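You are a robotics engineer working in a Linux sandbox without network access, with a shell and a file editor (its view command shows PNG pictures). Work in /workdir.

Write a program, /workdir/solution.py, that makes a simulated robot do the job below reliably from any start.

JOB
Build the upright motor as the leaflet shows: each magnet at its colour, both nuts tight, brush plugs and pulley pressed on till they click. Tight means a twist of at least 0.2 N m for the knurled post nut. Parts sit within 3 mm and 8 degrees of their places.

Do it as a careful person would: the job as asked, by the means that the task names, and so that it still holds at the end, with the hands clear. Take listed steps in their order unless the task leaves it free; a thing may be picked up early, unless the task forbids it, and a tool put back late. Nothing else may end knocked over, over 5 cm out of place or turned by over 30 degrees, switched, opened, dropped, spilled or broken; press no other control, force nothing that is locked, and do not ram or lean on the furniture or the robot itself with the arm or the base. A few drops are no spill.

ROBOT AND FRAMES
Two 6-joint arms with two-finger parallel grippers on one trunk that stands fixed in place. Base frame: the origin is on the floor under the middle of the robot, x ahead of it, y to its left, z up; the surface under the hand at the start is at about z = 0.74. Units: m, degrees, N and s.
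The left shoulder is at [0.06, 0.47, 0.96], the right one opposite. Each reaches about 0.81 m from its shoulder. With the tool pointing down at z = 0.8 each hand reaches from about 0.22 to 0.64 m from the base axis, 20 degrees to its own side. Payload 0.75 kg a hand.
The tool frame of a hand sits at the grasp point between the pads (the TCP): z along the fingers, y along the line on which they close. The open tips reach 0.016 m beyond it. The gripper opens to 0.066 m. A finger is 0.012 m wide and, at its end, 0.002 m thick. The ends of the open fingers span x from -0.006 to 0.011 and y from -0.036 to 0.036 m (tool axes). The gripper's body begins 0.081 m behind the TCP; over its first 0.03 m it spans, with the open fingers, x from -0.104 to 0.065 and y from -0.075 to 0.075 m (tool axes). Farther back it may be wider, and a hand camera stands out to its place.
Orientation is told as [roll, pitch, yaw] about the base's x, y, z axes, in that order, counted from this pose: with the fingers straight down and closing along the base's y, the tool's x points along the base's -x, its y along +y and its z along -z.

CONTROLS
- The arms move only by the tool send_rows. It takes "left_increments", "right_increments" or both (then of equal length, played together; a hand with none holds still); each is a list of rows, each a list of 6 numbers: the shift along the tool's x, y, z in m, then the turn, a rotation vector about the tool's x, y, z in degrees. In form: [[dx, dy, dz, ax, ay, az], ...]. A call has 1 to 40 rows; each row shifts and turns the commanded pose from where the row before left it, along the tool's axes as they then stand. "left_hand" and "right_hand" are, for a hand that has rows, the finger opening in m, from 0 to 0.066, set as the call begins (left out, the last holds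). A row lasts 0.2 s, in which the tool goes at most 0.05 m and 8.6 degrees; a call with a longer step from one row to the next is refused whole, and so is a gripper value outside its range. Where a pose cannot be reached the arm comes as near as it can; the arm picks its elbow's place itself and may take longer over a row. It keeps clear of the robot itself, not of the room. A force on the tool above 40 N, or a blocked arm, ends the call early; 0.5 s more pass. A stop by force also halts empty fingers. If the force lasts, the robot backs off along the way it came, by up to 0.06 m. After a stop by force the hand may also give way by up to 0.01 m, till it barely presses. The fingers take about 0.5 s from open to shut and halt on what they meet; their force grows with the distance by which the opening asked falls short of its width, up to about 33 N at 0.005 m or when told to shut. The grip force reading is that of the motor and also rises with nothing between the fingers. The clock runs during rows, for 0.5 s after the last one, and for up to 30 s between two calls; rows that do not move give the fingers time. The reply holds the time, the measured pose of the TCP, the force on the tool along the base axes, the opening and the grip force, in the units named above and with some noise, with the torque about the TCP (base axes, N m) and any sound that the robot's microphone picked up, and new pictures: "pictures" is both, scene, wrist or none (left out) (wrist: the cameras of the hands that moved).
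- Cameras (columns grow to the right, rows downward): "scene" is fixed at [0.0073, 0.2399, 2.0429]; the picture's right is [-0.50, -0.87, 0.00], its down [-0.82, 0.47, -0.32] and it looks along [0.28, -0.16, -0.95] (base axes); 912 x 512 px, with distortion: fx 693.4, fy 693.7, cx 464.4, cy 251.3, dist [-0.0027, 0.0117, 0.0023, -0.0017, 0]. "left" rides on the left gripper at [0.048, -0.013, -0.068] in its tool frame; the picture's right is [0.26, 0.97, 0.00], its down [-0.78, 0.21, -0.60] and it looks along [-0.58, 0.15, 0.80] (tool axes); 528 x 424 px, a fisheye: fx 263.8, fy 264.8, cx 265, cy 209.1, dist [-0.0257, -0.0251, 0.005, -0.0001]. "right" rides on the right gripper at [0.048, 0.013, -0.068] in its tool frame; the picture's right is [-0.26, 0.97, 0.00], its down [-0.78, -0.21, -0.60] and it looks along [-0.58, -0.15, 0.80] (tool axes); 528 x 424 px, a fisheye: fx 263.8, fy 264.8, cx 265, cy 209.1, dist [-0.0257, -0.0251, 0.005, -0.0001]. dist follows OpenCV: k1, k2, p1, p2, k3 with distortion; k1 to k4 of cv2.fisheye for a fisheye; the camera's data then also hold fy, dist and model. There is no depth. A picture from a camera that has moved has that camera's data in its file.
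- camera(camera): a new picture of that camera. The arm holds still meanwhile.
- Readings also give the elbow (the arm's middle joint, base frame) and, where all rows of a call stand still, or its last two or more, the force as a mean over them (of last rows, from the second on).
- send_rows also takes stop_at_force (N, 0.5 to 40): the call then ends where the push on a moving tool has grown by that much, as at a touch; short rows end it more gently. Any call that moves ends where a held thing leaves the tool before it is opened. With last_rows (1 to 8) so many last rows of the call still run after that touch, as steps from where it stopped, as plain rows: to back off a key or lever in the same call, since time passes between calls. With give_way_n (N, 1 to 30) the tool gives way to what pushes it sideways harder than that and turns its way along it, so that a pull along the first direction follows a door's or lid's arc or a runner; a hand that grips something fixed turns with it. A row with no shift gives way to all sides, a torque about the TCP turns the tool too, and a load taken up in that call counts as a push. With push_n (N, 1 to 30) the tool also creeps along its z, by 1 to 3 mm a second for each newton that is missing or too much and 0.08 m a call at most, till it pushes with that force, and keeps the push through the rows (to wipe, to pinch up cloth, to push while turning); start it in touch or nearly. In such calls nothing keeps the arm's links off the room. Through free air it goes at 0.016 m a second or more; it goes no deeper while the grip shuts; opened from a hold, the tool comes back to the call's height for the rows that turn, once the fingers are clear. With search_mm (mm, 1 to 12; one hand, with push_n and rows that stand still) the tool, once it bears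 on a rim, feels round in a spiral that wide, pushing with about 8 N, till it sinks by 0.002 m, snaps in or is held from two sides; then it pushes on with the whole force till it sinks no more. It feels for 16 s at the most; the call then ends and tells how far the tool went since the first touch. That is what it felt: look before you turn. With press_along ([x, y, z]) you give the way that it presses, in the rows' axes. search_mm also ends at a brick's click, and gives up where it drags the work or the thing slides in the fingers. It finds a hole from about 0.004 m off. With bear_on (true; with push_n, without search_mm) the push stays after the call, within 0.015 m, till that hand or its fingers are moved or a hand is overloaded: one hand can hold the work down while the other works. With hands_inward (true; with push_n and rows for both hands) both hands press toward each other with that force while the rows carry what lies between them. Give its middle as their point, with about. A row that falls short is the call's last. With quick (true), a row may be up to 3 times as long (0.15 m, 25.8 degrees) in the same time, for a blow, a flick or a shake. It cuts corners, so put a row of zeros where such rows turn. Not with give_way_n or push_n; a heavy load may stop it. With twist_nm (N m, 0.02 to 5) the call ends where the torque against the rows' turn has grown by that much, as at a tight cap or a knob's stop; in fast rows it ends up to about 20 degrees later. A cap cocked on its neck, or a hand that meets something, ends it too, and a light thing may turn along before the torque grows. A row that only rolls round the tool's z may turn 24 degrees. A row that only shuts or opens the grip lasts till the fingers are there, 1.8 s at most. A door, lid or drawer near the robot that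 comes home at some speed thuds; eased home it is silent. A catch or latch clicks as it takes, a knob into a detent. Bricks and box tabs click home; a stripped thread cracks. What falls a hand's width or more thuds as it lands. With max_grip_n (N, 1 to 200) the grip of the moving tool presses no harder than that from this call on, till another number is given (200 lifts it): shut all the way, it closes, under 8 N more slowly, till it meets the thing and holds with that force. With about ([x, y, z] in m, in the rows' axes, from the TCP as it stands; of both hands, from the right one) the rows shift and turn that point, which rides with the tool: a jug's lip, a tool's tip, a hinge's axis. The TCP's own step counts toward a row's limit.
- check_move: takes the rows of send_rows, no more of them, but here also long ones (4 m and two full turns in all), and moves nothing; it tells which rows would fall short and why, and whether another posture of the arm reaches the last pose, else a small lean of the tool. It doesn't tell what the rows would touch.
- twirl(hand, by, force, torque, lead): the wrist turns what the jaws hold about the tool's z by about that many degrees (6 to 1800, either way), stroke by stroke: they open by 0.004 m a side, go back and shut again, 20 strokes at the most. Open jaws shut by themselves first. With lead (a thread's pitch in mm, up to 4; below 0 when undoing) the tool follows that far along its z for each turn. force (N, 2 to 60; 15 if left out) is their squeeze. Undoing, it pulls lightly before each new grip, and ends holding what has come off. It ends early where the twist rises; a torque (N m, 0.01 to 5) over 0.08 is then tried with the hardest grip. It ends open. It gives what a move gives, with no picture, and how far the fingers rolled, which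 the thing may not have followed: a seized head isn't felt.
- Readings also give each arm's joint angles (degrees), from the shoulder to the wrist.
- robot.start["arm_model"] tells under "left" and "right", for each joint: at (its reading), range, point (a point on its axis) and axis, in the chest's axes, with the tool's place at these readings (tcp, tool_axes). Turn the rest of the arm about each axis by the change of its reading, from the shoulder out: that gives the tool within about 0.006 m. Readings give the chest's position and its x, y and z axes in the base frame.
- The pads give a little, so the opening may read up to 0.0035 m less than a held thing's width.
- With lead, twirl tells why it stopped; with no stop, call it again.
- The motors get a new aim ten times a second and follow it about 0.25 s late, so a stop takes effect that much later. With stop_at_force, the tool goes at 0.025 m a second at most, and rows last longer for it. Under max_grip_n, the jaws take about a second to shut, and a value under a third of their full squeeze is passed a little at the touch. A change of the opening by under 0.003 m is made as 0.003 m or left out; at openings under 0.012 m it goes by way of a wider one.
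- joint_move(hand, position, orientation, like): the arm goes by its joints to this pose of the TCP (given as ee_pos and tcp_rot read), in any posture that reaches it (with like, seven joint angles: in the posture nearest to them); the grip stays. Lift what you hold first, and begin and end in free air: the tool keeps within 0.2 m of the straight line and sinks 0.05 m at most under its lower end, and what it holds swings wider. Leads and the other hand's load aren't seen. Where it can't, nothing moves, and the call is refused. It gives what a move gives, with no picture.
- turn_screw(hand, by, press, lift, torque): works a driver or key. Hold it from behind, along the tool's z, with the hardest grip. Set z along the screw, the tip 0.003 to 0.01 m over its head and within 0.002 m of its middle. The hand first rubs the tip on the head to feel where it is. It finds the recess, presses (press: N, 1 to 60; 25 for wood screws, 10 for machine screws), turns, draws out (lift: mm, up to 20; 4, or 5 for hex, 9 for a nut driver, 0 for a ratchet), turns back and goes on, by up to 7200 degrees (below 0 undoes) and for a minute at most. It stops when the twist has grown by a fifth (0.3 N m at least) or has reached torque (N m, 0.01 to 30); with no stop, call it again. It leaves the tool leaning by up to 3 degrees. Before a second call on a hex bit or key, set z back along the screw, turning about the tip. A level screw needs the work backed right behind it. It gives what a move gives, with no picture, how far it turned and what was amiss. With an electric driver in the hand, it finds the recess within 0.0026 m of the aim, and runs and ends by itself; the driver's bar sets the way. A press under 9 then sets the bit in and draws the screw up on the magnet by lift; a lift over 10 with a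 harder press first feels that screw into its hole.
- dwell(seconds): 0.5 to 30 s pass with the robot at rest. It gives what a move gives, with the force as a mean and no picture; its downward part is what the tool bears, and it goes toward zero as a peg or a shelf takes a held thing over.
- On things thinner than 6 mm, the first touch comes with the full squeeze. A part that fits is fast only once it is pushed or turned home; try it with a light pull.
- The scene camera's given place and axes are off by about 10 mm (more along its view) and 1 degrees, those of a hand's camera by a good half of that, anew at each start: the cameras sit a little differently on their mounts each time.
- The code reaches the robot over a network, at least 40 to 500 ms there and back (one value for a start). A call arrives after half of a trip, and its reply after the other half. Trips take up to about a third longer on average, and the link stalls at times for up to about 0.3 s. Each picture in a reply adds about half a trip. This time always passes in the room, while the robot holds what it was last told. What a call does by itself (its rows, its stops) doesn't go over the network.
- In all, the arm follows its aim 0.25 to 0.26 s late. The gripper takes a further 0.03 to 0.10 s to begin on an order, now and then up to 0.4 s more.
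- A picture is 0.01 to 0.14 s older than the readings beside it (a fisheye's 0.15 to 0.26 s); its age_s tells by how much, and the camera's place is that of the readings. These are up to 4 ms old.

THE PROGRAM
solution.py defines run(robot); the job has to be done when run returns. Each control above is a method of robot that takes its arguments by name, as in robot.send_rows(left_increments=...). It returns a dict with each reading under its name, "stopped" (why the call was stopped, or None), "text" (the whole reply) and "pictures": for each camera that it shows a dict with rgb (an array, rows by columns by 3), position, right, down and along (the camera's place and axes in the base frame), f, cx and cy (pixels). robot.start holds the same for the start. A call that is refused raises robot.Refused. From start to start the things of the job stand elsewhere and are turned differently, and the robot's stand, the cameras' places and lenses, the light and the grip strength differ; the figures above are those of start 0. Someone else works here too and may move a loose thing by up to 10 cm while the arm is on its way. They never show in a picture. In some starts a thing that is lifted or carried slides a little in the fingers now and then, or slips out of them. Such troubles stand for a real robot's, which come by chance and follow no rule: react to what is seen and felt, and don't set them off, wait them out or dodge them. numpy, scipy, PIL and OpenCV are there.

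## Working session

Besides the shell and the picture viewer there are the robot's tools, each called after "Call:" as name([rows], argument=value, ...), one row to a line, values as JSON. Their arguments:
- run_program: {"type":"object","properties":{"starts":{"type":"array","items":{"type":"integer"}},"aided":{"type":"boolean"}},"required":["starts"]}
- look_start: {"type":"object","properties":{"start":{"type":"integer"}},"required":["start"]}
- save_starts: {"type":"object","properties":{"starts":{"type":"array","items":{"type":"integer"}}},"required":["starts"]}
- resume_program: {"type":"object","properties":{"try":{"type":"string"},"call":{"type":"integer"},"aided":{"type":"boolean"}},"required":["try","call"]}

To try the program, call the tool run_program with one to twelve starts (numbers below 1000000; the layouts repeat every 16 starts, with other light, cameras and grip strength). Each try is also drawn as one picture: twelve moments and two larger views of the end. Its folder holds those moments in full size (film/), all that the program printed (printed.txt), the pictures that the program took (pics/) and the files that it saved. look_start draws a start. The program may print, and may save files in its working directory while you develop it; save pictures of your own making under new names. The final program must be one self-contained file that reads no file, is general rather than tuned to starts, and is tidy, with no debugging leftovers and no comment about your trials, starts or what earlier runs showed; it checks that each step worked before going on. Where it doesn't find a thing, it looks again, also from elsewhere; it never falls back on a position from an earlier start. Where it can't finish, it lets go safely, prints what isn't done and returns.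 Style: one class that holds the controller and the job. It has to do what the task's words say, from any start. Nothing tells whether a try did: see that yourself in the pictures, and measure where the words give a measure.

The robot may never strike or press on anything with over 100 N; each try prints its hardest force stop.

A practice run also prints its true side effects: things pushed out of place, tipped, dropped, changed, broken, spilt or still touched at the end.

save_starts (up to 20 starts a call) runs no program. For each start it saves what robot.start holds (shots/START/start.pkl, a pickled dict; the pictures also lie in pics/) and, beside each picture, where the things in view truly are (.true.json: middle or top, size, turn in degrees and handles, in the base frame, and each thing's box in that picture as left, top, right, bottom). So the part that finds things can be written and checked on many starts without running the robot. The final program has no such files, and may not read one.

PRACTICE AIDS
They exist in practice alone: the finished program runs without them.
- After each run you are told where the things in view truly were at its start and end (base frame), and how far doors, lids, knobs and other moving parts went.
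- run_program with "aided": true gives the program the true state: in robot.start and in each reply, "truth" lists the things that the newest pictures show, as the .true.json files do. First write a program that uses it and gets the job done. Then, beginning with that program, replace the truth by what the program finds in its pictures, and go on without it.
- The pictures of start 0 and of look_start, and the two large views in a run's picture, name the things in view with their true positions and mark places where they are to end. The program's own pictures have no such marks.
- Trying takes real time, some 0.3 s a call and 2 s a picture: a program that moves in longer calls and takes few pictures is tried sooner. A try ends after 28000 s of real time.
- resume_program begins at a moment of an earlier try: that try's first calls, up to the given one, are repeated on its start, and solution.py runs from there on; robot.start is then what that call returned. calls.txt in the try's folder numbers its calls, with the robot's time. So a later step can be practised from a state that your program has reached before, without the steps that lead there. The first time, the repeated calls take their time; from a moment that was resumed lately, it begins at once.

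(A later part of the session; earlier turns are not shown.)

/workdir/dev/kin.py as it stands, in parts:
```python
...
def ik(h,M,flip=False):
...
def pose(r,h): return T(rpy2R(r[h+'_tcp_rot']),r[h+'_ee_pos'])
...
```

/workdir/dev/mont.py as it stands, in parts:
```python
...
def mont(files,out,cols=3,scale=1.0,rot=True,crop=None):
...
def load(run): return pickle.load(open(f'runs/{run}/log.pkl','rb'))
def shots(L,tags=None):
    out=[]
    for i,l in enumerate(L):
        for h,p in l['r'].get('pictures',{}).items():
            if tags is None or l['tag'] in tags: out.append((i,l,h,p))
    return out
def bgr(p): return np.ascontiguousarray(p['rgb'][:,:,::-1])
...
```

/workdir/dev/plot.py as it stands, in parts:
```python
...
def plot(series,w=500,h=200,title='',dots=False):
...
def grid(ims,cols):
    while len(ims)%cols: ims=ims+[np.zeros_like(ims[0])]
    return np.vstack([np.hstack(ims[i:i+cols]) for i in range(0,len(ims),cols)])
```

View /workdir/v/a.png

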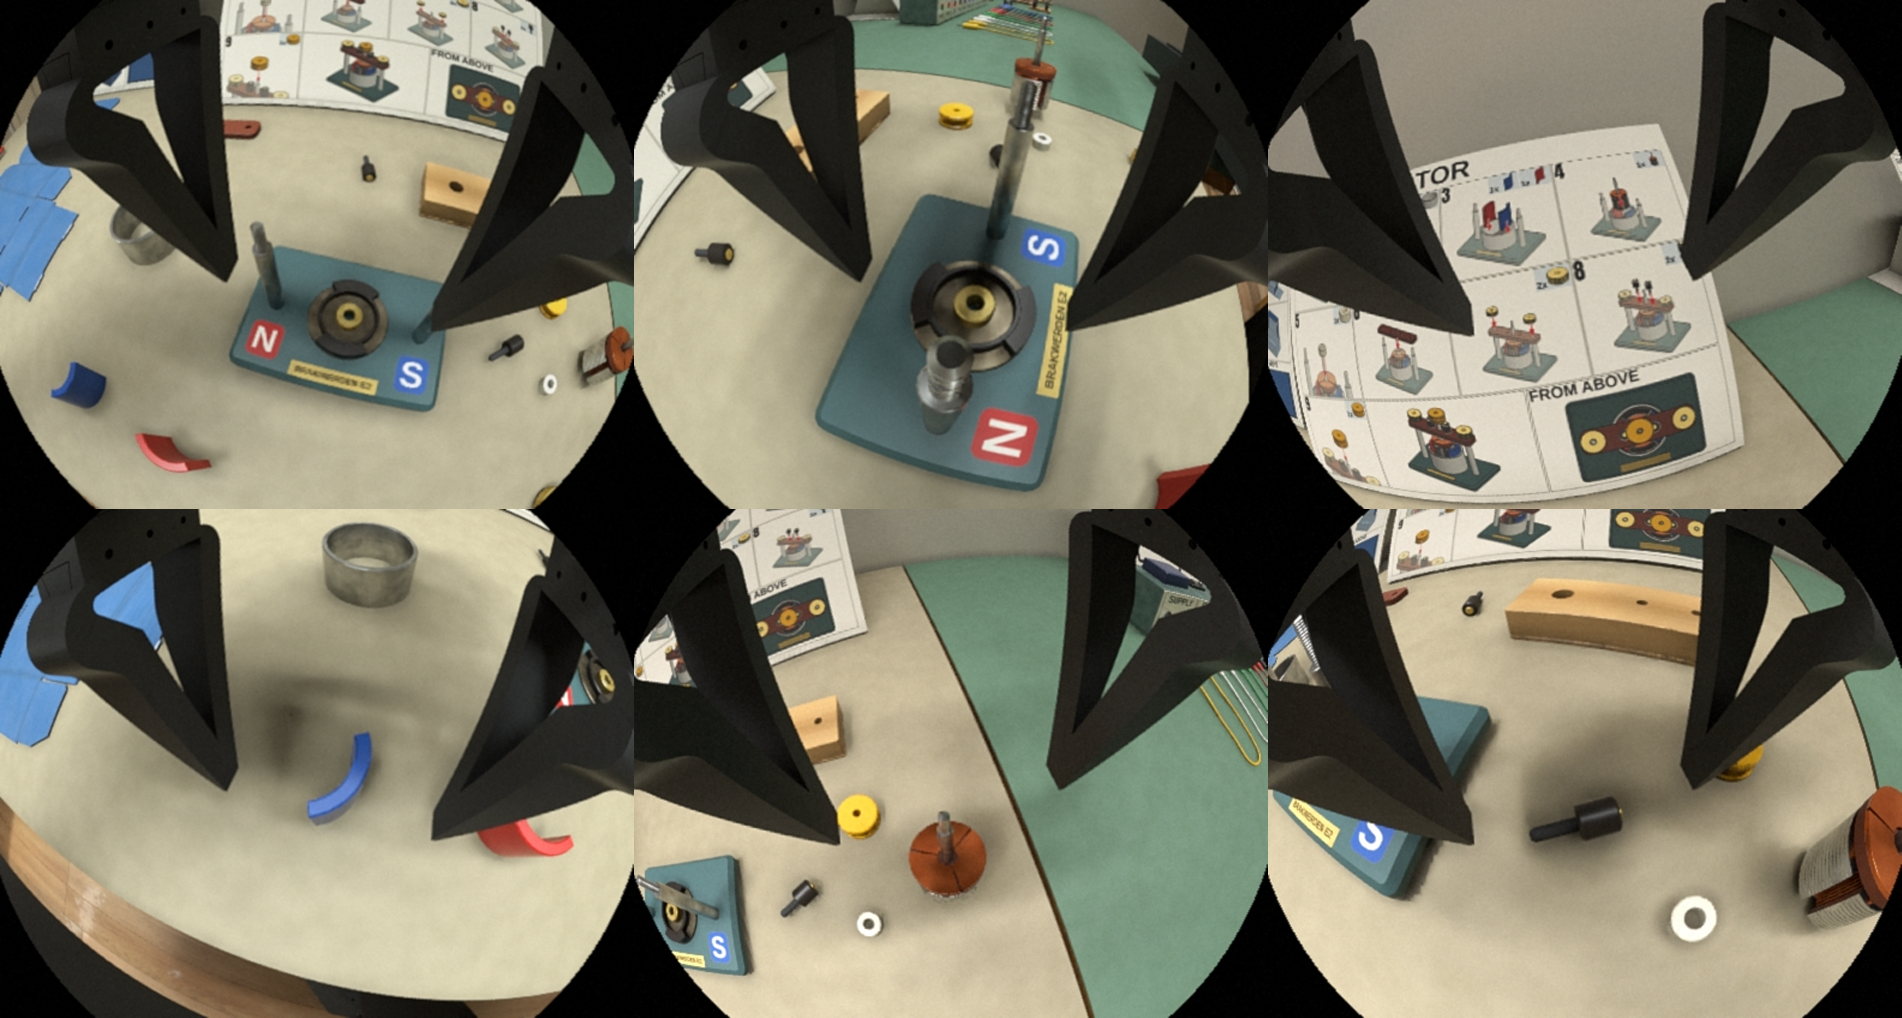

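```bash
cd /workdir && cat > /tmp/a.py <<'E'
from mont import *; from plot import *
np.set_printoptions(precision=2,suppress=True,linewidth=200)
L=load('008_start0'); h='left'
ims=[]
for j in (3,4,0):
    S=[l for l in L if l['tag'] in (f'plain{j}',f'wig{j}')]
    Q=np.degrees([ik(h,pose(l['r'],h)) for l in S]); C=np.degrees([ik(h,l['cmd'][h]) for l in S])
    ims.append(plot([Q[:,j]-C[0,j],C[:,j]-C[0,j]],600,260,f'q{j}'))
    ims.append(plot([Q[:,k]-Q[0,k] for k in range(6) if k!=j],600,260,'others'))
    P=np.array([l['r'][h+'_ee_pos'] for l in S])*1e3; Pc=np.array([l['cmd'][h][:3,3] for l in S])*1e3
    ims.append(plot([(P-Pc)[:,k]-(P-Pc)[0,k] for k in range(3)],600,260,'xyz err'))
cv2.imwrite('v/a.png',grid(ims,3))
print(L[-1]['r']['text'])
print(np.degrees(ik(h,L[3]['cmd'][h])))
E
./py /tmp/a.py
```

```text
time_s: 225.9
left_ee_pos: [0.4722, 0.1222, 0.8765]
left_tcp_rot: [-0.1, 0.4, -30.3]
left_wrist_force: [-2.6, 2.1, 0.0]
left_torque: [-0.03, -0.08, -0.1]
left_gripper_width: 0.066
left_finger_force: 0.0
left_joint angles: [40.1, 42.8, 0.0, 59.4, 0.1, 78.3, 9.7]
left_elbow: [0.2489, 0.3108, 1.14]
right_ee_pos: [0.301, -0.3007, 1.0012]
right_tcp_rot: [0.4, 0.0, 0.0]
right_wrist_force: [-0.8, 0.0, -0.5]
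right_torque: [-0.03, 0.01, -0.02]
right_gripper_width: 0.066
right_finger_force: 0.1
right_joint angles: [34.8, -11.1, 0.0, 113.6, 0.4, 77.3, 34.6]
right_elbow: [0.0609, -0.4691, 1.266]
left joints allow a turn about the tool's z of: [180.0, -160.0]
chest position: [-0.0, 0.0, 0.9601]
chest axes: [[1.0, 0.0, 0.0], [0.0, 1.0, 0.0], [0.0, 0.0, 1.0]]
[-40.49  42.11  59.94   0.1   77.95 -10.49]
```

View /workdir/v/a.png

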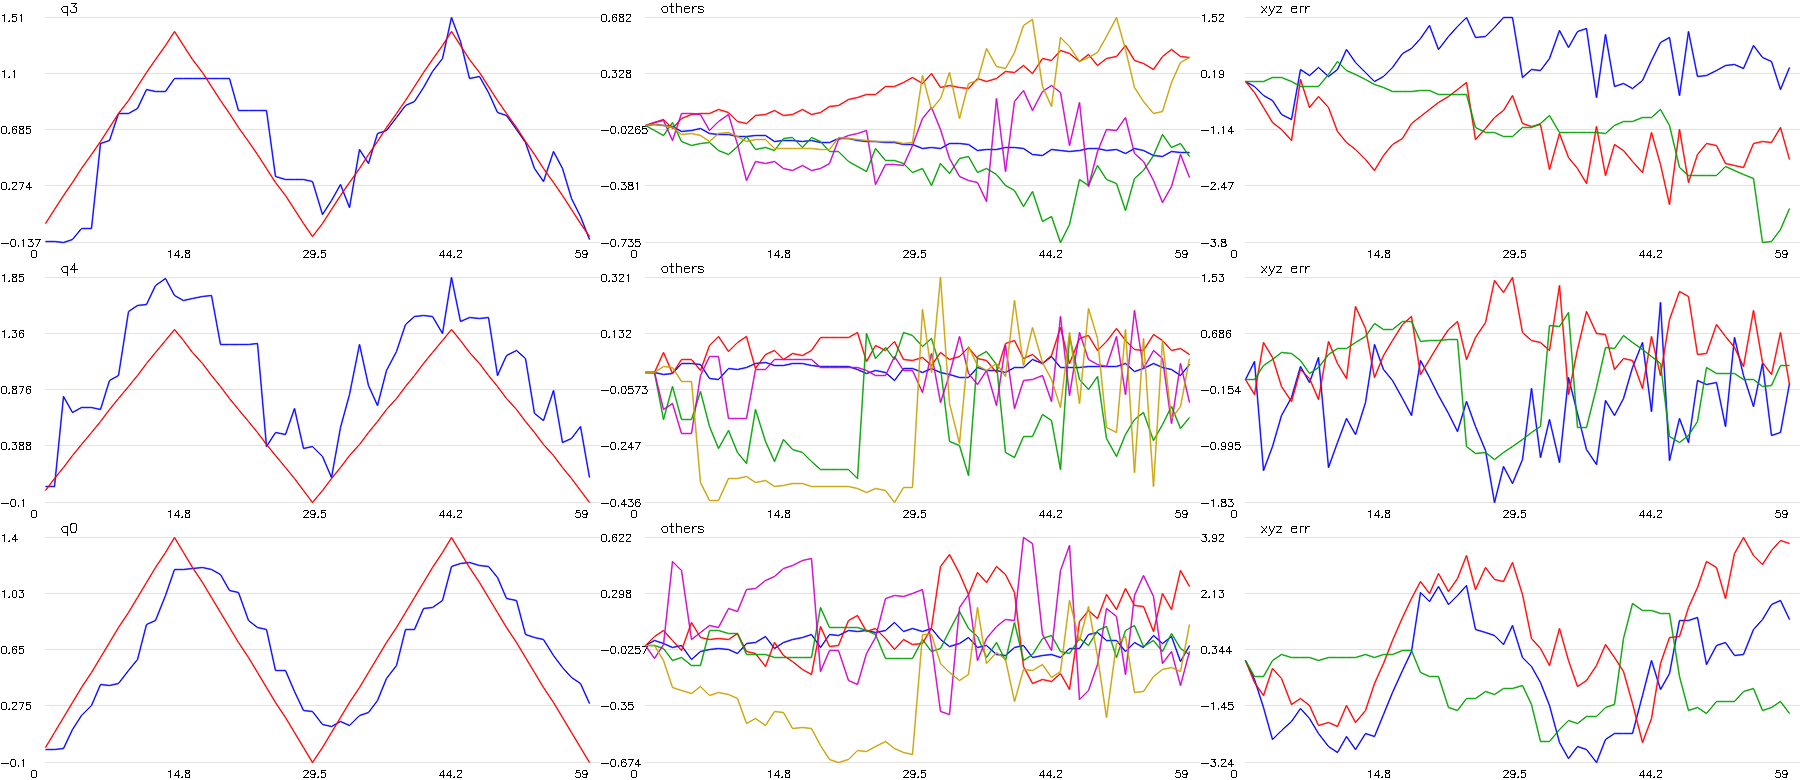

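```bash
cd /workdir && df -h . | tail -1; ls runs/006_start0 runs/006_start0/pics | head -16; head -5 runs/006_start0/calls.txt | cut -c1-200; cat > /tmp/a.py <<'E'
import pickle,numpy as np
s=pickle.load(open('shots/0/start.pkl','rb'))
print(s.keys())
for h in ('left','right'):
    m=s['arm_model'][h]
    print({k:v for k,v in m.items() if k!='joints'})
    for j in m['joints']: print(j)
print({k:v for k,v in s['pictures']['left'].items() if k!='rgb'})
print(pickle.load(open('v/gf.pkl','rb')))
for i in range(16):
    s=pickle.load(open(f'shots/{i}/start.pkl','rb')); print(i,s['chest position'],s['left_ee_pos'],s['right_ee_pos'],s['arm_model']['left']['joints'][0]['point'])
E
./py /tmp/a.py; rm v/footdata.pkl
```

```text
/dev/vda        252G  1.9G   80G   3% /
runs/006_start0:
calls.txt
film
film.png
log.pkl
pics
printed.txt
solution.py

runs/006_start0/pics:
000_left.json
000_left.png
000_right.json
000_right.png
000_scene.json
000_scene.png
1 2.3 s send_rows
2 5.0 s send_rows
3 8.3 s send_rows
4 10.8 s send_rows
5 17.7 s send_rows
dict_keys(['stopped', 'text', 'time_s', 'left_ee_pos', 'left_tcp_rot', 'left_wrist_force', 'left_torque', 'left_gripper_width', 'left_finger_force', 'left_joint angles', 'left_elbow', 'right_ee_pos', 'right_tcp_rot', 'right_wrist_force', 'right_torque', 'right_gripper_width', 'right_finger_force', 'right_joint angles', 'right_elbow', 'chest position', 'chest axes', 'pictures', 'arm_model'])
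{'at': [42.05, 13.23, 0.0, 81.57, 0.09, 86.46, 41.8], 'range': [[-175.0, 175.0], [-104.0, 70.0], [0.0, 0.0], [2.0, 178.0], [-175.0, 175.0], [-105.0, 126.0], [-175.0, 175.0]], 'point': [[0.06, 0.47, -0.0481], [0.06, 0.47, 0.0], [0.06, 0.47, 0.0], [0.154, 0.3852, 0.2784], [0.302, 0.2517, 0.2617], [0.376, 0.185, 0.2533], [0.3742, 0.1864, 0.1486]], 'axis': [[0.0, 0.0, -1.0], [0.6698, 0.7426, 0.0], [0.0, 0.0, 0.0], [0.6698, 0.7426, 0.0], [-0.74, 0.6674, 0.0837], [0.6697, 0.7427, -0.0016], [0.0174, -0.0135, 0.9998]], 'slides': [False, False, False, False, False, False, False], 'tcp': [0.3726, 0.1877, 0.0536], 'tool_axes': [[-0.9999, 0.0033, 0.0166], [0.0035, 0.9999, 0.0134], [-0.0166, 0.0135, -0.9998]]}Traceback (most recent call last):
  File "/tmp/a.py", line 7, in <module>
    for j in m['joints']: print(j)
             ~^^^^^^^^^^
KeyError: 'joints'
```

```bash
cd /workdir && cat > /tmp/a.py <<'E'
from mont import *
L=load('005_start0')
S=[p for i,l,h,p in shots(L) if i in (75,76) and h!='scene']+[p for i,l,h,p in shots(L) if i in (82,)]
ims=[(255*(bgr(p)/255.)**.55).astype(np.uint8) for p in S]
mont(ims,'v/a.png',3,1.2)
E
./py /tmp/a.py
```

```text
(no output)
```

View /workdir/v/a.png

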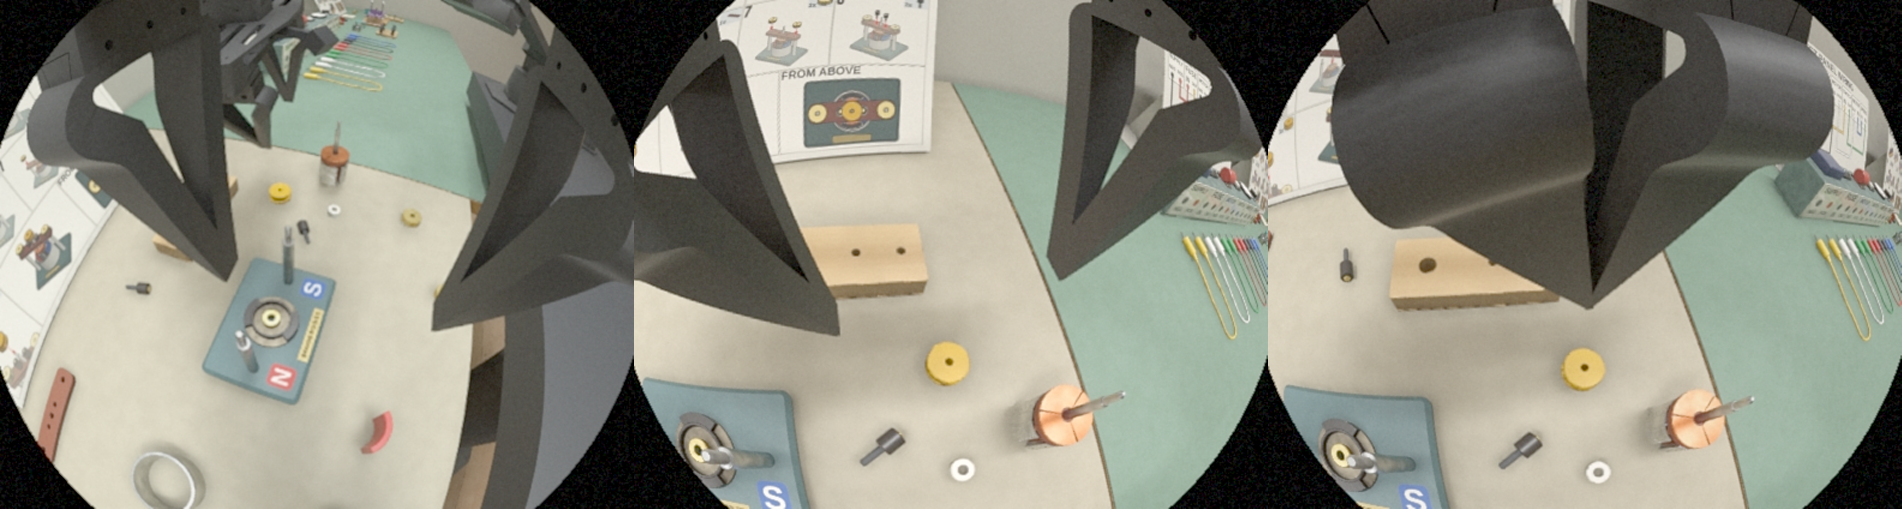

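```bash
cd /workdir && cat > /tmp/a.py <<'E'
import pickle,numpy as np
from kin import *
np.set_printoptions(precision=2,suppress=True,linewidth=200)
s=pickle.load(open('shots/0/start.pkl','rb'))
print({k:v for k,v in s['pictures']['left'].items() if k!='rgb'})
print({k:round(float(v),2) for k,v in pickle.load(open('v/gf.pkl','rb')).items()})
for i in range(0,16,3):
    s=pickle.load(open(f'shots/{i}/start.pkl','rb')); print(i,s['chest position'],s['chest axes'][0],s['left_ee_pos'],s['right_ee_pos'],s['arm_model']['right']['point'][1],s['right_joint angles'],np.degrees(ik('right',pose(s,'right'))))
from mont import *
L=load('005_start0'); print(L[70]['r']['right_joint angles'],np.degrees(ik('right',pose(L[70]['r'],'right'))))
for i in (11,15,26): print(L[i]['r']['left_joint angles'],np.degrees(ik('left',pose(L[i]['r'],'left'))))
E
./py /tmp/a.py; ls runs/006_start0/pics | tail -4; cat py
```

```text
{'position': array([0.33, 0.17, 1.08]), 'right': array([-0.25,  0.97,  0.02]), 'down': array([0.79, 0.2 , 0.59]), 'along': array([ 0.56,  0.16, -0.81]), 'f': 263.8, 'cx': 265.0, 'cy': 209.1, 'fy': 264.8, 'dist': array([-0.03, -0.03,  0.01, -0.  ]), 'model': 'fisheye', 'age_s': 0.204}
{'zt': 14.0, 'hx': 45.1, 'hy': 65.14, 'z0': 5.0, 'z1': 9.98, 'cr': 7.06, 'lh': 10.89, 'lc': 5.87, 'lx': -25.05, 'ly': 45.41, 'yh': 4.69, 'yw': 26.17, 'yx': -37.05, 'pr': 4.84, 'pz': 74.48, 'sr': 2.96, 'sz': 90.76, 'dr': 25.14, 'dz': 14.4, 'ro': 16.39, 'ri': 16.47, 'rz': 22.61, 'br': 7.57, 'bz': 23.48, 'bb': 3.19, 'kr': 24.39, 'ka': 37.91}
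0 [-0.0, 0.0, 0.9601] [1.0, 0.0004, 0.0] [0.3724, 0.1878, 1.0136] [0.3323, -0.1183, 1.0207] [0.06, -0.47, 0.0] [52.3, 18.0, 0.0, 73.2, 0.0, 90.1, 51.8] [52.27 17.96 73.28 -0.05 90.11 51.87]
3 [-0.0001, 0.0, 0.9598] [1.0, 0.0, 0.0] [0.2624, 0.1234, 1.0689] [0.3374, -0.1013, 1.0071] [0.06, -0.47, 0.0] [53.0, 21.7, 0.0, 70.2, 0.1, 89.4, 52.6] [53.03 21.56 70.39  0.03 89.33 52.72]
6 [0.0001, 0.0001, 0.96] [1.0, 0.0, 0.0] [0.3844, 0.162, 0.9834] [0.3242, -0.1396, 1.0247] [0.06, -0.47, 0.0] [51.3, 13.4, 0.0, 79.2, 0.0, 88.6, 51.0] [51.36 13.29 79.36 -0.02 88.5  51.06]
9 [0.0001, 0.0001, 0.9599] [1.0, 0.0, 0.0] [0.3516, 0.0066, 0.9503] [0.3691, -0.2974, 1.008] [0.06, -0.47, 0.0] [29.2, 0.6, 0.0, 99.2, 0.0, 81.4, 29.0] [29.2   0.5  99.45 -0.04 81.22 29.  ]
12 [0.0002, -0.0001, 0.9599] [1.0, 0.0, 0.0] [0.2834, 0.0581, 1.0464] [0.3333, -0.2958, 1.0688] [0.06, -0.47, 0.0] [32.5, -5.9, 0.0, 95.2, 0.0, 91.9, 32.3] [32.58 -6.04 95.32 -0.11 91.86 32.47]
15 [-0.0, 0.0, 0.9598] [1.0, 0.0, 0.0] [0.3844, 0.2876, 1.0691] [0.2846, -0.0452, 1.039] [0.06, -0.47, 0.0] [62.1, 26.5, 0.0, 56.5, 0.1, 98.2, 61.6] [62.13 26.4  56.59  0.01 98.26 61.73]
[46.7, 67.4, 0.0, 7.9, -26.8, 70.3, 37.8] [ 46.68  64.23  14.18 -27.38  67.45  39.37]
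[50.2, 46.8, 0.0, 67.6, -0.4, 65.2, -39.0] [-50.2   46.72  67.68   0.36  65.21  38.96]
[64.3, 36.9, 0.0, 93.8, -34.8, 43.0, 89.0] [-64.28  36.84  93.94  34.93  43.01 -89.1 ]
[40.6, 25.7, 0.0, 111.7, 14.8, 58.5, 31.0] [-40.63  25.61 111.73 -14.77  58.44 -31.05]
109_right.json
109_right.png
110_right.json
110_right.png
#!/bin/bash
export PYTHONPATH=$PYTHONPATH:/workdir/dev
export OMP_NUM_THREADS=1 OPENBLAS_NUM_THREADS=1
exec python3 "$@"
```

```bash
mkdir -p /workdir/src && cd /workdir && cat > src/a_geometry.py <<'E'
"""Builds the upright motor. Lengths are in mm and angles in degrees; poses are 4 x 4 matrices."""
from types import SimpleNamespace as Record

import cv2
import numpy as np
from scipy.optimize import least_squares
from scipy.spatial import ConvexHull
from scipy.spatial.transform import Rotation

# ------------------------------------------------------------------ poses and arm kinematics

UPPER_ARM, ELBOW_BEND = np.hypot(300, 60), np.degrees(np.arctan2(60, 300))
FOREARM, WRIST_TO_TCP = 300.0, 199.7
POINTING_DOWN = np.diag([-1.0, 1, -1, 1])


def shift(x=0.0, y=0.0, z=0.0):
    pose = np.eye(4)
    pose[:3, 3] = x, y, z
    return pose


def turn(axis, angle):
    i, j = {'x': (1, 2), 'y': (2, 0), 'z': (0, 1)}[axis]
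    pose = np.eye(4)
    pose[i, i] = pose[j, j] = np.cos(np.radians(angle))
    pose[j, i] = np.sin(np.radians(angle))
    pose[i, j] = -pose[j, i]
    return pose


def from_six(six):
    """Pose from a shift and a rotation vector."""
    pose = shift(*six[:3])
    pose[:3, :3] = cv2.Rodrigues(np.radians(np.asarray(six[3:], float)))[0]
    return pose


def to_six(pose):
    return np.r_[pose[:3, 3], Rotation.from_matrix(pose[:3, :3]).as_rotvec(degrees=True)]


def invert(pose):
    result = np.eye(4)
    result[:3, :3] = pose[:3, :3].T
    result[:3, 3] = -pose[:3, 3] @ pose[:3, :3]
    return result


def apply(pose, points):
    return np.asarray(points, float) @ pose[:3, :3].T + pose[:3, 3]


def blend(a, b, share):
    """The pose that lies a share of the straight way from a to b."""
    return a @ from_six(share * to_six(invert(a) @ b))


def length(vectors):
    return np.linalg.norm(vectors, axis=-1)


def heading(vector):
    return np.degrees(np.arctan2(vector[1], vector[0]))


def wrap(angle):
    return (angle + 180) % 360 - 180


def tilt(pose):
    return np.degrees(np.arccos(np.clip(pose[2, 2], -1, 1)))


def lattice(spans, steps):
    axes = [np.arange(-(span // step), span // step + 1) * step for span, step in zip(spans, steps)]
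    return np.stack([a.ravel() for a in np.meshgrid(*axes, indexing='ij')], 1)


def forward(shoulder, q):
    """Tool pose for the joint angles waist, shoulder, elbow, forearm roll, wrist pitch, wrist roll."""
    return (shift(*shoulder) @ turn('z', q[0]) @ turn('y', q[1]) @ shift(60, 0, 300) @ turn('y', q[2] - 90)
            @ shift(FOREARM) @ turn('x', q[3]) @ turn('y', q[4]) @ turn('x', q[5]) @ shift(WRIST_TO_TCP)
            @ turn('y', 90))


def joints(shoulder, tool):
    """Joint angles for one tool pose or an array of them; out of reach the elbow comes out straight."""
    wrist = tool[..., :3, 3] - WRIST_TO_TCP * tool[..., :3, 2] - shoulder
    waist = np.arctan2(wrist[..., 1], wrist[..., 0])
    bend = np.arccos(np.clip((length(wrist) ** 2 - UPPER_ARM ** 2 - FOREARM ** 2) / (2 * UPPER_ARM * FOREARM), -1, 1))
    rise = (np.arctan2(wrist[..., 2], length(wrist[..., :2]))
            + np.arctan2(FOREARM * np.sin(bend), UPPER_ARM + FOREARM * np.cos(bend)))
    c, s, cd, sd = np.cos(waist), np.sin(waist), np.cos(bend - rise), np.sin(bend - rise)
    forearm = np.stack([np.stack(row, -1) for row in ((c * cd, s * cd, -sd), (-s, c, 0 * c), (c * sd, s * sd, cd))], -2)
    w = forearm @ tool[..., :3, :3]
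    q = np.degrees(np.stack([waist, np.pi / 2 - rise, bend, np.arctan2(w[..., 1, 2], -w[..., 2, 2]),
                             np.arccos(np.clip(w[..., 0, 2], -1, 1)), np.arctan2(w[..., 0, 1], -w[..., 0, 0])], -1))
    return q + [0, -ELBOW_BEND, ELBOW_BEND, 0, 0, 0]


E
cat > src/b_shapes.py <<'E'
# ------------------------------------------------------------------ shapes
# A body is a list of solids. Edges are rows of point, tangent and weight.

def arc_edge(at, radius, z, step, start=0, end=360):
    count = max(int(np.radians(end - start) * round(radius) / step), 3 if end - start < 360 else 14)
    a = np.radians(start + (end - start) * (np.arange(count) + 0.5) / count)
    return np.c_[at[0] + radius * np.cos(a), at[1] + radius * np.sin(a), z + 0 * a, -np.sin(a), np.cos(a), 0 * a]


def line_edge(a, b, step):
    a, way = np.array(a, float), np.subtract(b, a)
    count = max(int(round(length(way)) / step), 1)
    return np.c_[a + np.outer((np.arange(count) + 0.5) / count, way), np.tile(way / (length(way) + 1e-9), (count, 1))]


def polar(radius, angle):
    return radius * np.array([np.cos(np.radians(angle)), np.sin(np.radians(angle))])


def prism(radius, low, high, at=(0, 0), half=None, bore=0, holes=(), arc=None, edges='top bottom sides',
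          step=1.5, weight=1.0):
    """An upright cylinder, tube or piece of a tube; with half, a box whose corners have that radius."""
    at = np.array(at, float)
    core = np.zeros(2) if half is None else np.subtract(half, radius)
    start, end = arc or (0, 360)
    if half is None:
        corners = [(at, start, end)]
    else:
        corners = [(at + core * np.sign(polar(1, a + 45)), a, a + 90) for a in (0, 90, 180, 270)]

    def rim(z, with_holes):
        parts = [arc_edge(centre, radius, z, step, a, b) for centre, a, b in corners if radius > 1]
        if half is not None:
            parts += [line_edge([*(corners[i - 1][0] + polar(radius, a)), z], [*(centre + polar(radius, a)), z], step)
                      for i, (centre, a, _) in enumerate(corners)]
        if bore and (with_holes or bore > 10):
            parts.append(arc_edge(at, bore, z, step, start, end))
        parts += [line_edge([*(at + polar(bore, a)), z], [*(at + polar(radius, a)), z], step) for a in arc or ()]
        return parts + [arc_edge((x, y), r, z, 1.2) for x, y, r in holes if with_holes]

    lines = [np.zeros((0, 6))]
    lines += rim(high, True) if 'top' in edges else []
    lines += rim(low, 'hole' in edges) if 'bottom' in edges else []
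    if 'sides' in edges:
        lines += [line_edge([*(at + polar(r, a)), low], [*(at + polar(r, a)), high], step)
                  for a in arc or () for r in (bore, radius)]
    lines = np.vstack(lines)
    skin = np.vstack(rim(0, False))[::max(round(2.5 / step), 1), :3]
    skin = np.vstack([skin + [0, 0, z] for z in np.linspace(low, high, int((high - low) / 4) + 2)])
    solid = Record(planes=None, radius=radius, low=low, high=high, at=at, core=core, bore=bore, holes=holes, arc=arc,
                   corners=corners if 'sides' in edges else [], step=step, weight=weight,
                   lines=np.c_[lines, np.full(len(lines), weight)])
    lid = lattice(core + radius, (5, 5))
    lid = lid[within(solid, lid, 0)] + at
    solid.skin = np.vstack([skin, np.c_[lid, np.full(len(lid), high)]])
    return solid


def convex(vertices, lines=()):
    lines = np.vstack([np.zeros((0, 6)), *lines])
    return Record(planes=np.unique(ConvexHull(vertices).equations.round(6), axis=0), skin=np.array(vertices, float),
                  corners=[], lines=np.c_[lines, np.ones(len(lines))])


def within(solid, points, pad):
    """Which points, given from a prism's axis, lie in its cross-section."""
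    inside = length(np.maximum(np.abs(points) - solid.core, 0)) < solid.radius + pad
    if solid.bore:
        inside &= length(points) > solid.bore - pad
    for x, y, r in solid.holes:
        inside &= length(points + solid.at - (x, y)) > r - pad
    if solid.arc:
        off = wrap(np.degrees(np.arctan2(points[..., 1], points[..., 0])) - sum(solid.arc) / 2)
        inside &= np.abs(off) < (solid.arc[1] - solid.arc[0]) / 2 + np.degrees(pad / solid.radius)
    return inside


def outline(body, eye):
    """A body's edges, with the outlines that its round sides have from the eye."""
    found = []
    for solid in body:
        found.append(solid.lines)
        for centre, start, end in solid.corners:
            way = eye[:2] - centre
            if length(way) > 1.05 * solid.radius:
                for side in (1, -1):
                    angle = heading(way) + side * np.degrees(np.arccos(solid.radius / length(way)))
                    if (angle - start) % 360 <= end - start:
                        point = centre + polar(solid.radius, angle)
                        line = line_edge([*point, solid.low], [*point, solid.high], solid.step)
                        found.append(np.c_[line, np.full(len(line), solid.weight)])
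    return np.vstack(found)


def hidden(body, points, eye, pad=-0.15):
    """Which points have a solid of the body between them and the eye."""
    result = np.zeros(len(points), bool)
    way = eye - points
    rise, run = np.where(np.abs(way[:, 2]) < 1e-6, 1e-6, way[:, 2]), length(way[:, :2]) ** 2 + 1e-9
    for solid in body:
        if solid.planes is not None:
            rate = way @ solid.planes[:, :3].T
            t = (pad - points @ solid.planes[:, :3].T - solid.planes[:, 3]) / np.where(np.abs(rate) < 1e-9, 1e-9, rate)
            result |= np.where(rate < 0, t, 0).max(1).clip(0) < np.where(rate >= 0, t, 1).min(1).clip(None, 1)
        elif solid.high - solid.low > 0.35:
            origin = points[:, :2] - solid.at
            b = (origin * way[:, :2]).sum(1)
            square = b * b - run * (length(origin) ** 2 - (length(solid.core) + solid.radius + pad) ** 2)
            root = np.sqrt(np.maximum(square, 0))
            low, high = (solid.low - pad - points[:, 2]) / rise, (solid.high + pad - points[:, 2]) / rise
            enter = np.maximum(np.maximum((-b - root) / run, np.minimum(low, high)), 0)
            leave = np.minimum(np.minimum((-b + root) / run, np.maximum(low, high)), 1)
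            i = np.flatnonzero((square > 0) & (leave > enter) & ~result)
            if len(i):
                t = enter[i, None] + (leave - enter)[i, None] * np.linspace(0.01, 0.99, 14)
                result[i] = within(solid, origin[i, None] + t[..., None] * way[i, None, :2], pad).any(1)
    return result


def skin_of(body):
    return np.vstack([solid.skin for solid in body])


def finger(side):
    """One finger, with its inner face at y = 0."""
    def mirrored(points):
        return np.array(points, float) * [1, side, 1]

    a, b, c, d, e = mirrored([(-1.53, -0.06, 16), (8.13, -0.06, 16), (8.13, 2.22, 16), (-23.55, 6.09, -44),
                              (16.12, 19.55, -24)])
    lines = [line_edge(a + (b - a) * 0.12, b + (a - b) * 0.12, 0.85), line_edge(a + (d - a) * 0.02, d, 1.55),
             line_edge(c + (e - c) * 0.03, e, 1.4)]
    blade = [(x, y, 16) for x in (-1.53, 8.13) for y in (-0.06, 2.22)]
    blade += [(x, y, -64) for x in (-30.9, 24.1) for y in (8.1, 36.9)]
    root = [(x, y, z) for x, z in ((17.5, -36), (25.5, -41), (31.5, -46), (33.5, -56), (31.5, -70), (0, -80),
                                   (-34.5, -80), (-28.5, -58)) for y in (7, 9 - z / 2)]
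    return [convex(mirrored(blade), lines), convex(mirrored(root))]


FINGERS = {side: finger(side) for side in (1, -1)}


def fingers(opening):
    body = []
    for side, solids in FINGERS.items():
        offset = np.array([0, side * opening / 2, 0])
        for solid in solids:
            planes = solid.planes.copy()
            planes[:, 3] -= planes[:, :3] @ offset
            body.append(Record(planes=planes, skin=solid.skin + offset, corners=[],
                               lines=solid.lines + [*offset, 0, 0, 0, 0]))
    return body


HOUSING = convex([(x, y, z) for x in (-104, 65) for y in (-75, 75) for z in (-81, -111)]
                 + [(x, y, -170) for x in (-115, 50) for y in (-50, 50)])

PLATE_TOP, POST_Y, POST_TOP, STUD_TOP = 14.0, 46.0, 74.5, 92.0
FOOT_FACE = [prism(7, 5, 10, half=(45.1, 65.1), step=3, weight=0.4),
             prism(0, 14, 14.1, at=(-37.05, 0), half=(4.7, 26.2), edges='top', step=2),
             prism(25.1, 14, 14.4, edges='top'),
             *[prism(5.9, 14, 14.1, at=(-25.05, y), half=(10.9, 10.9), edges='top', step=2) for y in (45.4, -45.4)]]
FOOT = [*FOOT_FACE,
        prism(7, 9, 13.9, half=(42, 62), edges='', step=3),
        prism(7.6, 14.4, 23.5, bore=3.2, edges='top sides'),
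        prism(19, 14.4, 22.6, bore=16.45, edges='top', weight=0.5),
        *[prism(24.4, 14.4, 22.6, bore=19, arc=(a - 38, a + 38), edges='top', weight=0.5) for a in (0, 180)],
        *[prism(4.84, 14, POST_TOP, at=(0, y), step=2) for y in (POST_Y, -POST_Y)],
        *[prism(2.96, POST_TOP, 90.8, at=(0, y), edges='top sides') for y in (POST_Y, -POST_Y)]]


E
cat > src/c_vision.py <<'E'
# ------------------------------------------------------------------ vision

def make_view(picture, camera, obstacles=()):
    """A hand camera's picture, its pose, and the (body, pose) pairs that stand in front of it."""
    smooth = cv2.GaussianBlur(picture['rgb'].astype(np.float32), (0, 0), 0.6)
    return Record(lens=picture, smooth=smooth, camera=camera, obstacles=list(obstacles), maps={})


def project(view, points):
    lens, p = view.lens, apply(invert(view.camera), points)
    k, off_axis = lens['dist'], length(p[..., :2]) + 1e-12
    angle = np.minimum(np.arctan2(off_axis, p[..., 2]), 1.3)
    a = angle * angle
    scale = angle * (1 + a * (k[0] + a * (k[1] + a * (k[2] + a * k[3])))) / off_axis
    return np.stack([lens['f'] * p[..., 0] * scale + lens['cx'], lens['fy'] * p[..., 1] * scale + lens['cy']], -1)


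def in_picture(view, pixels, margin=4):
    rows, columns = view.smooth.shape[:2]
    u, v = pixels[..., 0], pixels[..., 1]
    return ((u > margin) & (v > margin) & (u < columns - 1 - margin) & (v < rows - 1 - margin)
            & (np.hypot(u - view.lens['cx'], v - view.lens['cy']) < view.lens['f'] - 4 - margin))


def in_sight(view, points, others=(), pad=0.4):
    seen = in_picture(view, project(view, points))
    for body, pose in [*view.obstacles, *others]:
        back = invert(pose)
        seen[seen] = ~hidden(body, apply(back, points[seen]), apply(back, view.camera[:3, 3]), pad)
    return seen


def colours_at(view, pixels):
    grid = pixels.reshape(len(pixels), -1, 2).astype(np.float32)
    found = cv2.remap(view.smooth, grid[..., 0], grid[..., 1], cv2.INTER_LINEAR, borderMode=cv2.BORDER_REPLICATE)
    return found.reshape(*pixels.shape[:-1], 3)


def visible_edges(view, body, pose, others=()):
    """Points on the edges in sight, their pixels, their normals in the picture and their weights."""
    eye = apply(invert(pose), view.camera[:3, 3])
    edges = outline(body, eye)
    edges = edges[~hidden(body, edges[:, :3], eye)]
    edges = edges[in_sight(view, apply(pose, edges[:, :3]), others)]
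    points = apply(pose, edges[:, :3])
    pixels = project(view, points)
    along = (project(view, points + 0.05 * edges[:, 3:6] @ pose[:3, :3].T) - pixels) / 0.05
    scale = length(along) + 1e-9
    return points, pixels, along[:, ::-1] * [1, -1] / scale[:, None], edges[:, 6] * np.minimum(scale / 1.5, 1)


def nearest_edges(view, pixels, normals, reach):
    """Distance along each normal to the best edge in the picture, and that edge's strength."""
    steps = np.arange(-reach - 1.5, reach + 1.51, 0.5)
    across = pixels[:, None] + steps[None, :, None] * normals[:, None]
    profile = sum(colours_at(view, across + k * (normals[:, ::-1] * [-1, 1])[:, None]) for k in (-1, 0, 1)) / 3
    slope, steps = length(profile[:, 4:] - profile[:, :-4]) / 2, steps[2:-2]
    middle = slope[:, 1:-1]
    peak = (middle >= slope[:, :-2]) & (middle > slope[:, 2:]) & (middle > 3)
    merit = np.where(peak, np.minimum(middle, 30) ** 0.7 * np.exp(-0.5 * (steps[1:-1] / (0.7 * reach)) ** 2), 0)
    i, k = np.arange(len(pixels)), merit.argmax(1) + 1
    a, b, c = slope[i, k - 1], slope[i, k], slope[i, k + 1]
    distance = steps[k] + np.clip(0.25 * (a - c) / np.minimum(a - 2 * b + c, -1e-6), -0.25, 0.25)
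    return distance, np.where(merit.max(1) > 0, b, 0)


def edge_maps(view, blur):
    """Edge strength in eight directions, blurred by so many pixels."""
    if not view.maps:
        gx, gy = (cv2.Sobel(view.smooth, cv2.CV_32F, *order, scale=1 / 8) for order in ((1, 0), (0, 1)))
        xx, yy, xy = (gx * gx).sum(2), (gy * gy).sum(2), (gx * gy).sum(2)
        strength = np.sqrt(xx + yy)
        strength = np.clip((strength - 1.5) / (strength + 6), 0, 1)
        view.maps[0] = [(strength * (np.maximum(((xx - yy) * c + 2 * xy * s) / (xx + yy + 1e-6), 0) ** 2 - 0.2))
                        for c, s in (polar(1, 45 * k).astype(np.float32) for k in range(8))]
    if blur not in view.maps:
        view.maps[blur] = np.stack([cv2.GaussianBlur(m, (0, 0), blur) for m in view.maps[0]])
    return view.maps[blur]


def search(views, body, poses, shifts, blur, others=(), samples=100):
    """Score and pose of the best match among all the poses under all the shifts."""
    best = -1, poses[0]
    for pose in poses:
        total, count = np.zeros(len(shifts)), 0
        for view in views:
            found = visible_edges(view, body, pose, others)
            if len(found[0]) > 5:
                stride = -(-len(found[0]) // samples)
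                points, _, normals, weights = (a[::stride] for a in found)
                way = np.round(np.arctan2(normals[:, 1], normals[:, 0]) * 8 / np.pi).astype(int) % 8
                pixels = project(view, points + shifts[:, None])
                inside = in_picture(view, pixels)
                u, v = np.moveaxis(np.where(inside[..., None], pixels + 0.5, 0).astype(int), -1, 0)
                total += (edge_maps(view, blur)[way, v, u] * inside) @ weights * stride
                count += weights.sum() * stride
        if count and total.max() / (count + 5) > best[0]:
            best = total.max() / (count + 5), shift(*shifts[total.argmax()]) @ pose
    return best


def fit(views, body, pose, spread, others=(), frame=None, prior=None, reaches=(4, 3, 2, 2)):
    """Fits a body's edges to the pictures. Spread is how far it may lie from the prior, along and about the frame.

    The result tells the pose, the share of the edges that were found there, and the weight of those in sight.
    """
    prior = pose if prior is None else prior
    frame = prior if frame is None else frame
    back, stiffness = invert(frame), 1 / np.square(spread, dtype=float)
    state = to_six(back @ pose @ invert(prior) @ frame)
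    result = Record(pose=pose, support=0.0, seen=0.0)
    for reach in reaches:
        rows = [np.zeros((0, 9))]
        for view in views:
            points, pixels, normals, weights = visible_edges(view, body, result.pose, others)
            if len(points):
                gain = np.stack([((project(view, points + 0.05 * axis) - pixels) * normals).sum(1) / 0.05
                                 for axis in frame[:3, :3].T], 1)
                rows.append(np.c_[gain, np.radians(np.cross(apply(back, points) - state[:3], gain)),
                                  np.transpose(nearest_edges(view, pixels, normals, reach)), weights])
        rows = np.vstack(rows)
        if len(rows) < 6:
            return Record(pose=result.pose, support=0.0, seen=0.0)
        gain, (distance, strength, weights) = rows[:, :6], rows[:, 6:].T
        step = np.zeros(6)
        for scale in reach / np.arange(1, 5):
            trust = weights * np.minimum(strength, 16) / 16 / (1 + ((distance - gain @ step) / scale) ** 2)
            step = np.linalg.solve(gain.T @ (gain * trust[:, None]) + np.diag(stiffness),
                                   gain.T @ (trust * distance) - stiffness * state)
        state = to_six(shift(*(state[:3] + step[:3])) @ from_six([0, 0, 0, *step[3:]]) @ from_six([0, 0, 0, *state[3:]]))
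        matched = (strength > 4) & (np.abs(distance - gain @ step) < 1)
        result = Record(pose=frame @ from_six(state) @ back @ prior, support=weights @ matched / weights.sum(),
                        seen=weights.sum())
    return result


def table_map(view, corner, size, cell, height):
    """The picture laid onto a level plane: log colours by cell, and which cells are in sight."""
    x, y = np.meshgrid(*(corner[i] + cell * np.arange(size[i]) for i in (0, 1)), indexing='ij')
    points = np.stack([x, y, np.full(x.shape, height)], -1)
    seen = in_sight(view, points.reshape(-1, 3), pad=1.5).reshape(x.shape)
    return np.log(colours_at(view, project(view, points)) + 6), seen


E
cat > /tmp/a.py <<'E'
import json,glob
for s in (0,1,7,13):
    d={}
    for f in glob.glob(f'/workdir/shots/{s}/pics/*.true.json'):
        for t in json.load(open(f))['things']:
            if 'centre' in t and 'mailer' not in t['name']: d[t['name']]=t
    print(s,[(n,t['centre'],t['size'],t['yaw'],t['tilt']) for n,t in d.items() if not any(k in n for k in ('magnet','nut','plug','ring','collar','pulley','armature','bridge'))])
E
./py /tmp/a.py
```

```text
0 [('motor foot', [0.4, 0.06, 0.786], [0.13, 0.09, 0.092], -90.0, 0), ('drilled parts block', [0.535, -0.04, 0.751], [0.124, 0.05, 0.022], -90.0, 0)]
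1 [('motor foot', [0.5, 0.01, 0.786], [0.13, 0.09, 0.092], -90.0, 0)]
7 [('motor foot', [0.4, -0.09, 0.786], [0.13, 0.09, 0.092], -90.0, 0), ('drilled parts block', [0.535, -0.19, 0.751], [0.124, 0.05, 0.022], -90.0, 0)]
13 [('motor foot', [0.5, 0.11, 0.786], [0.13, 0.09, 0.092], -90.0, 0)]
```

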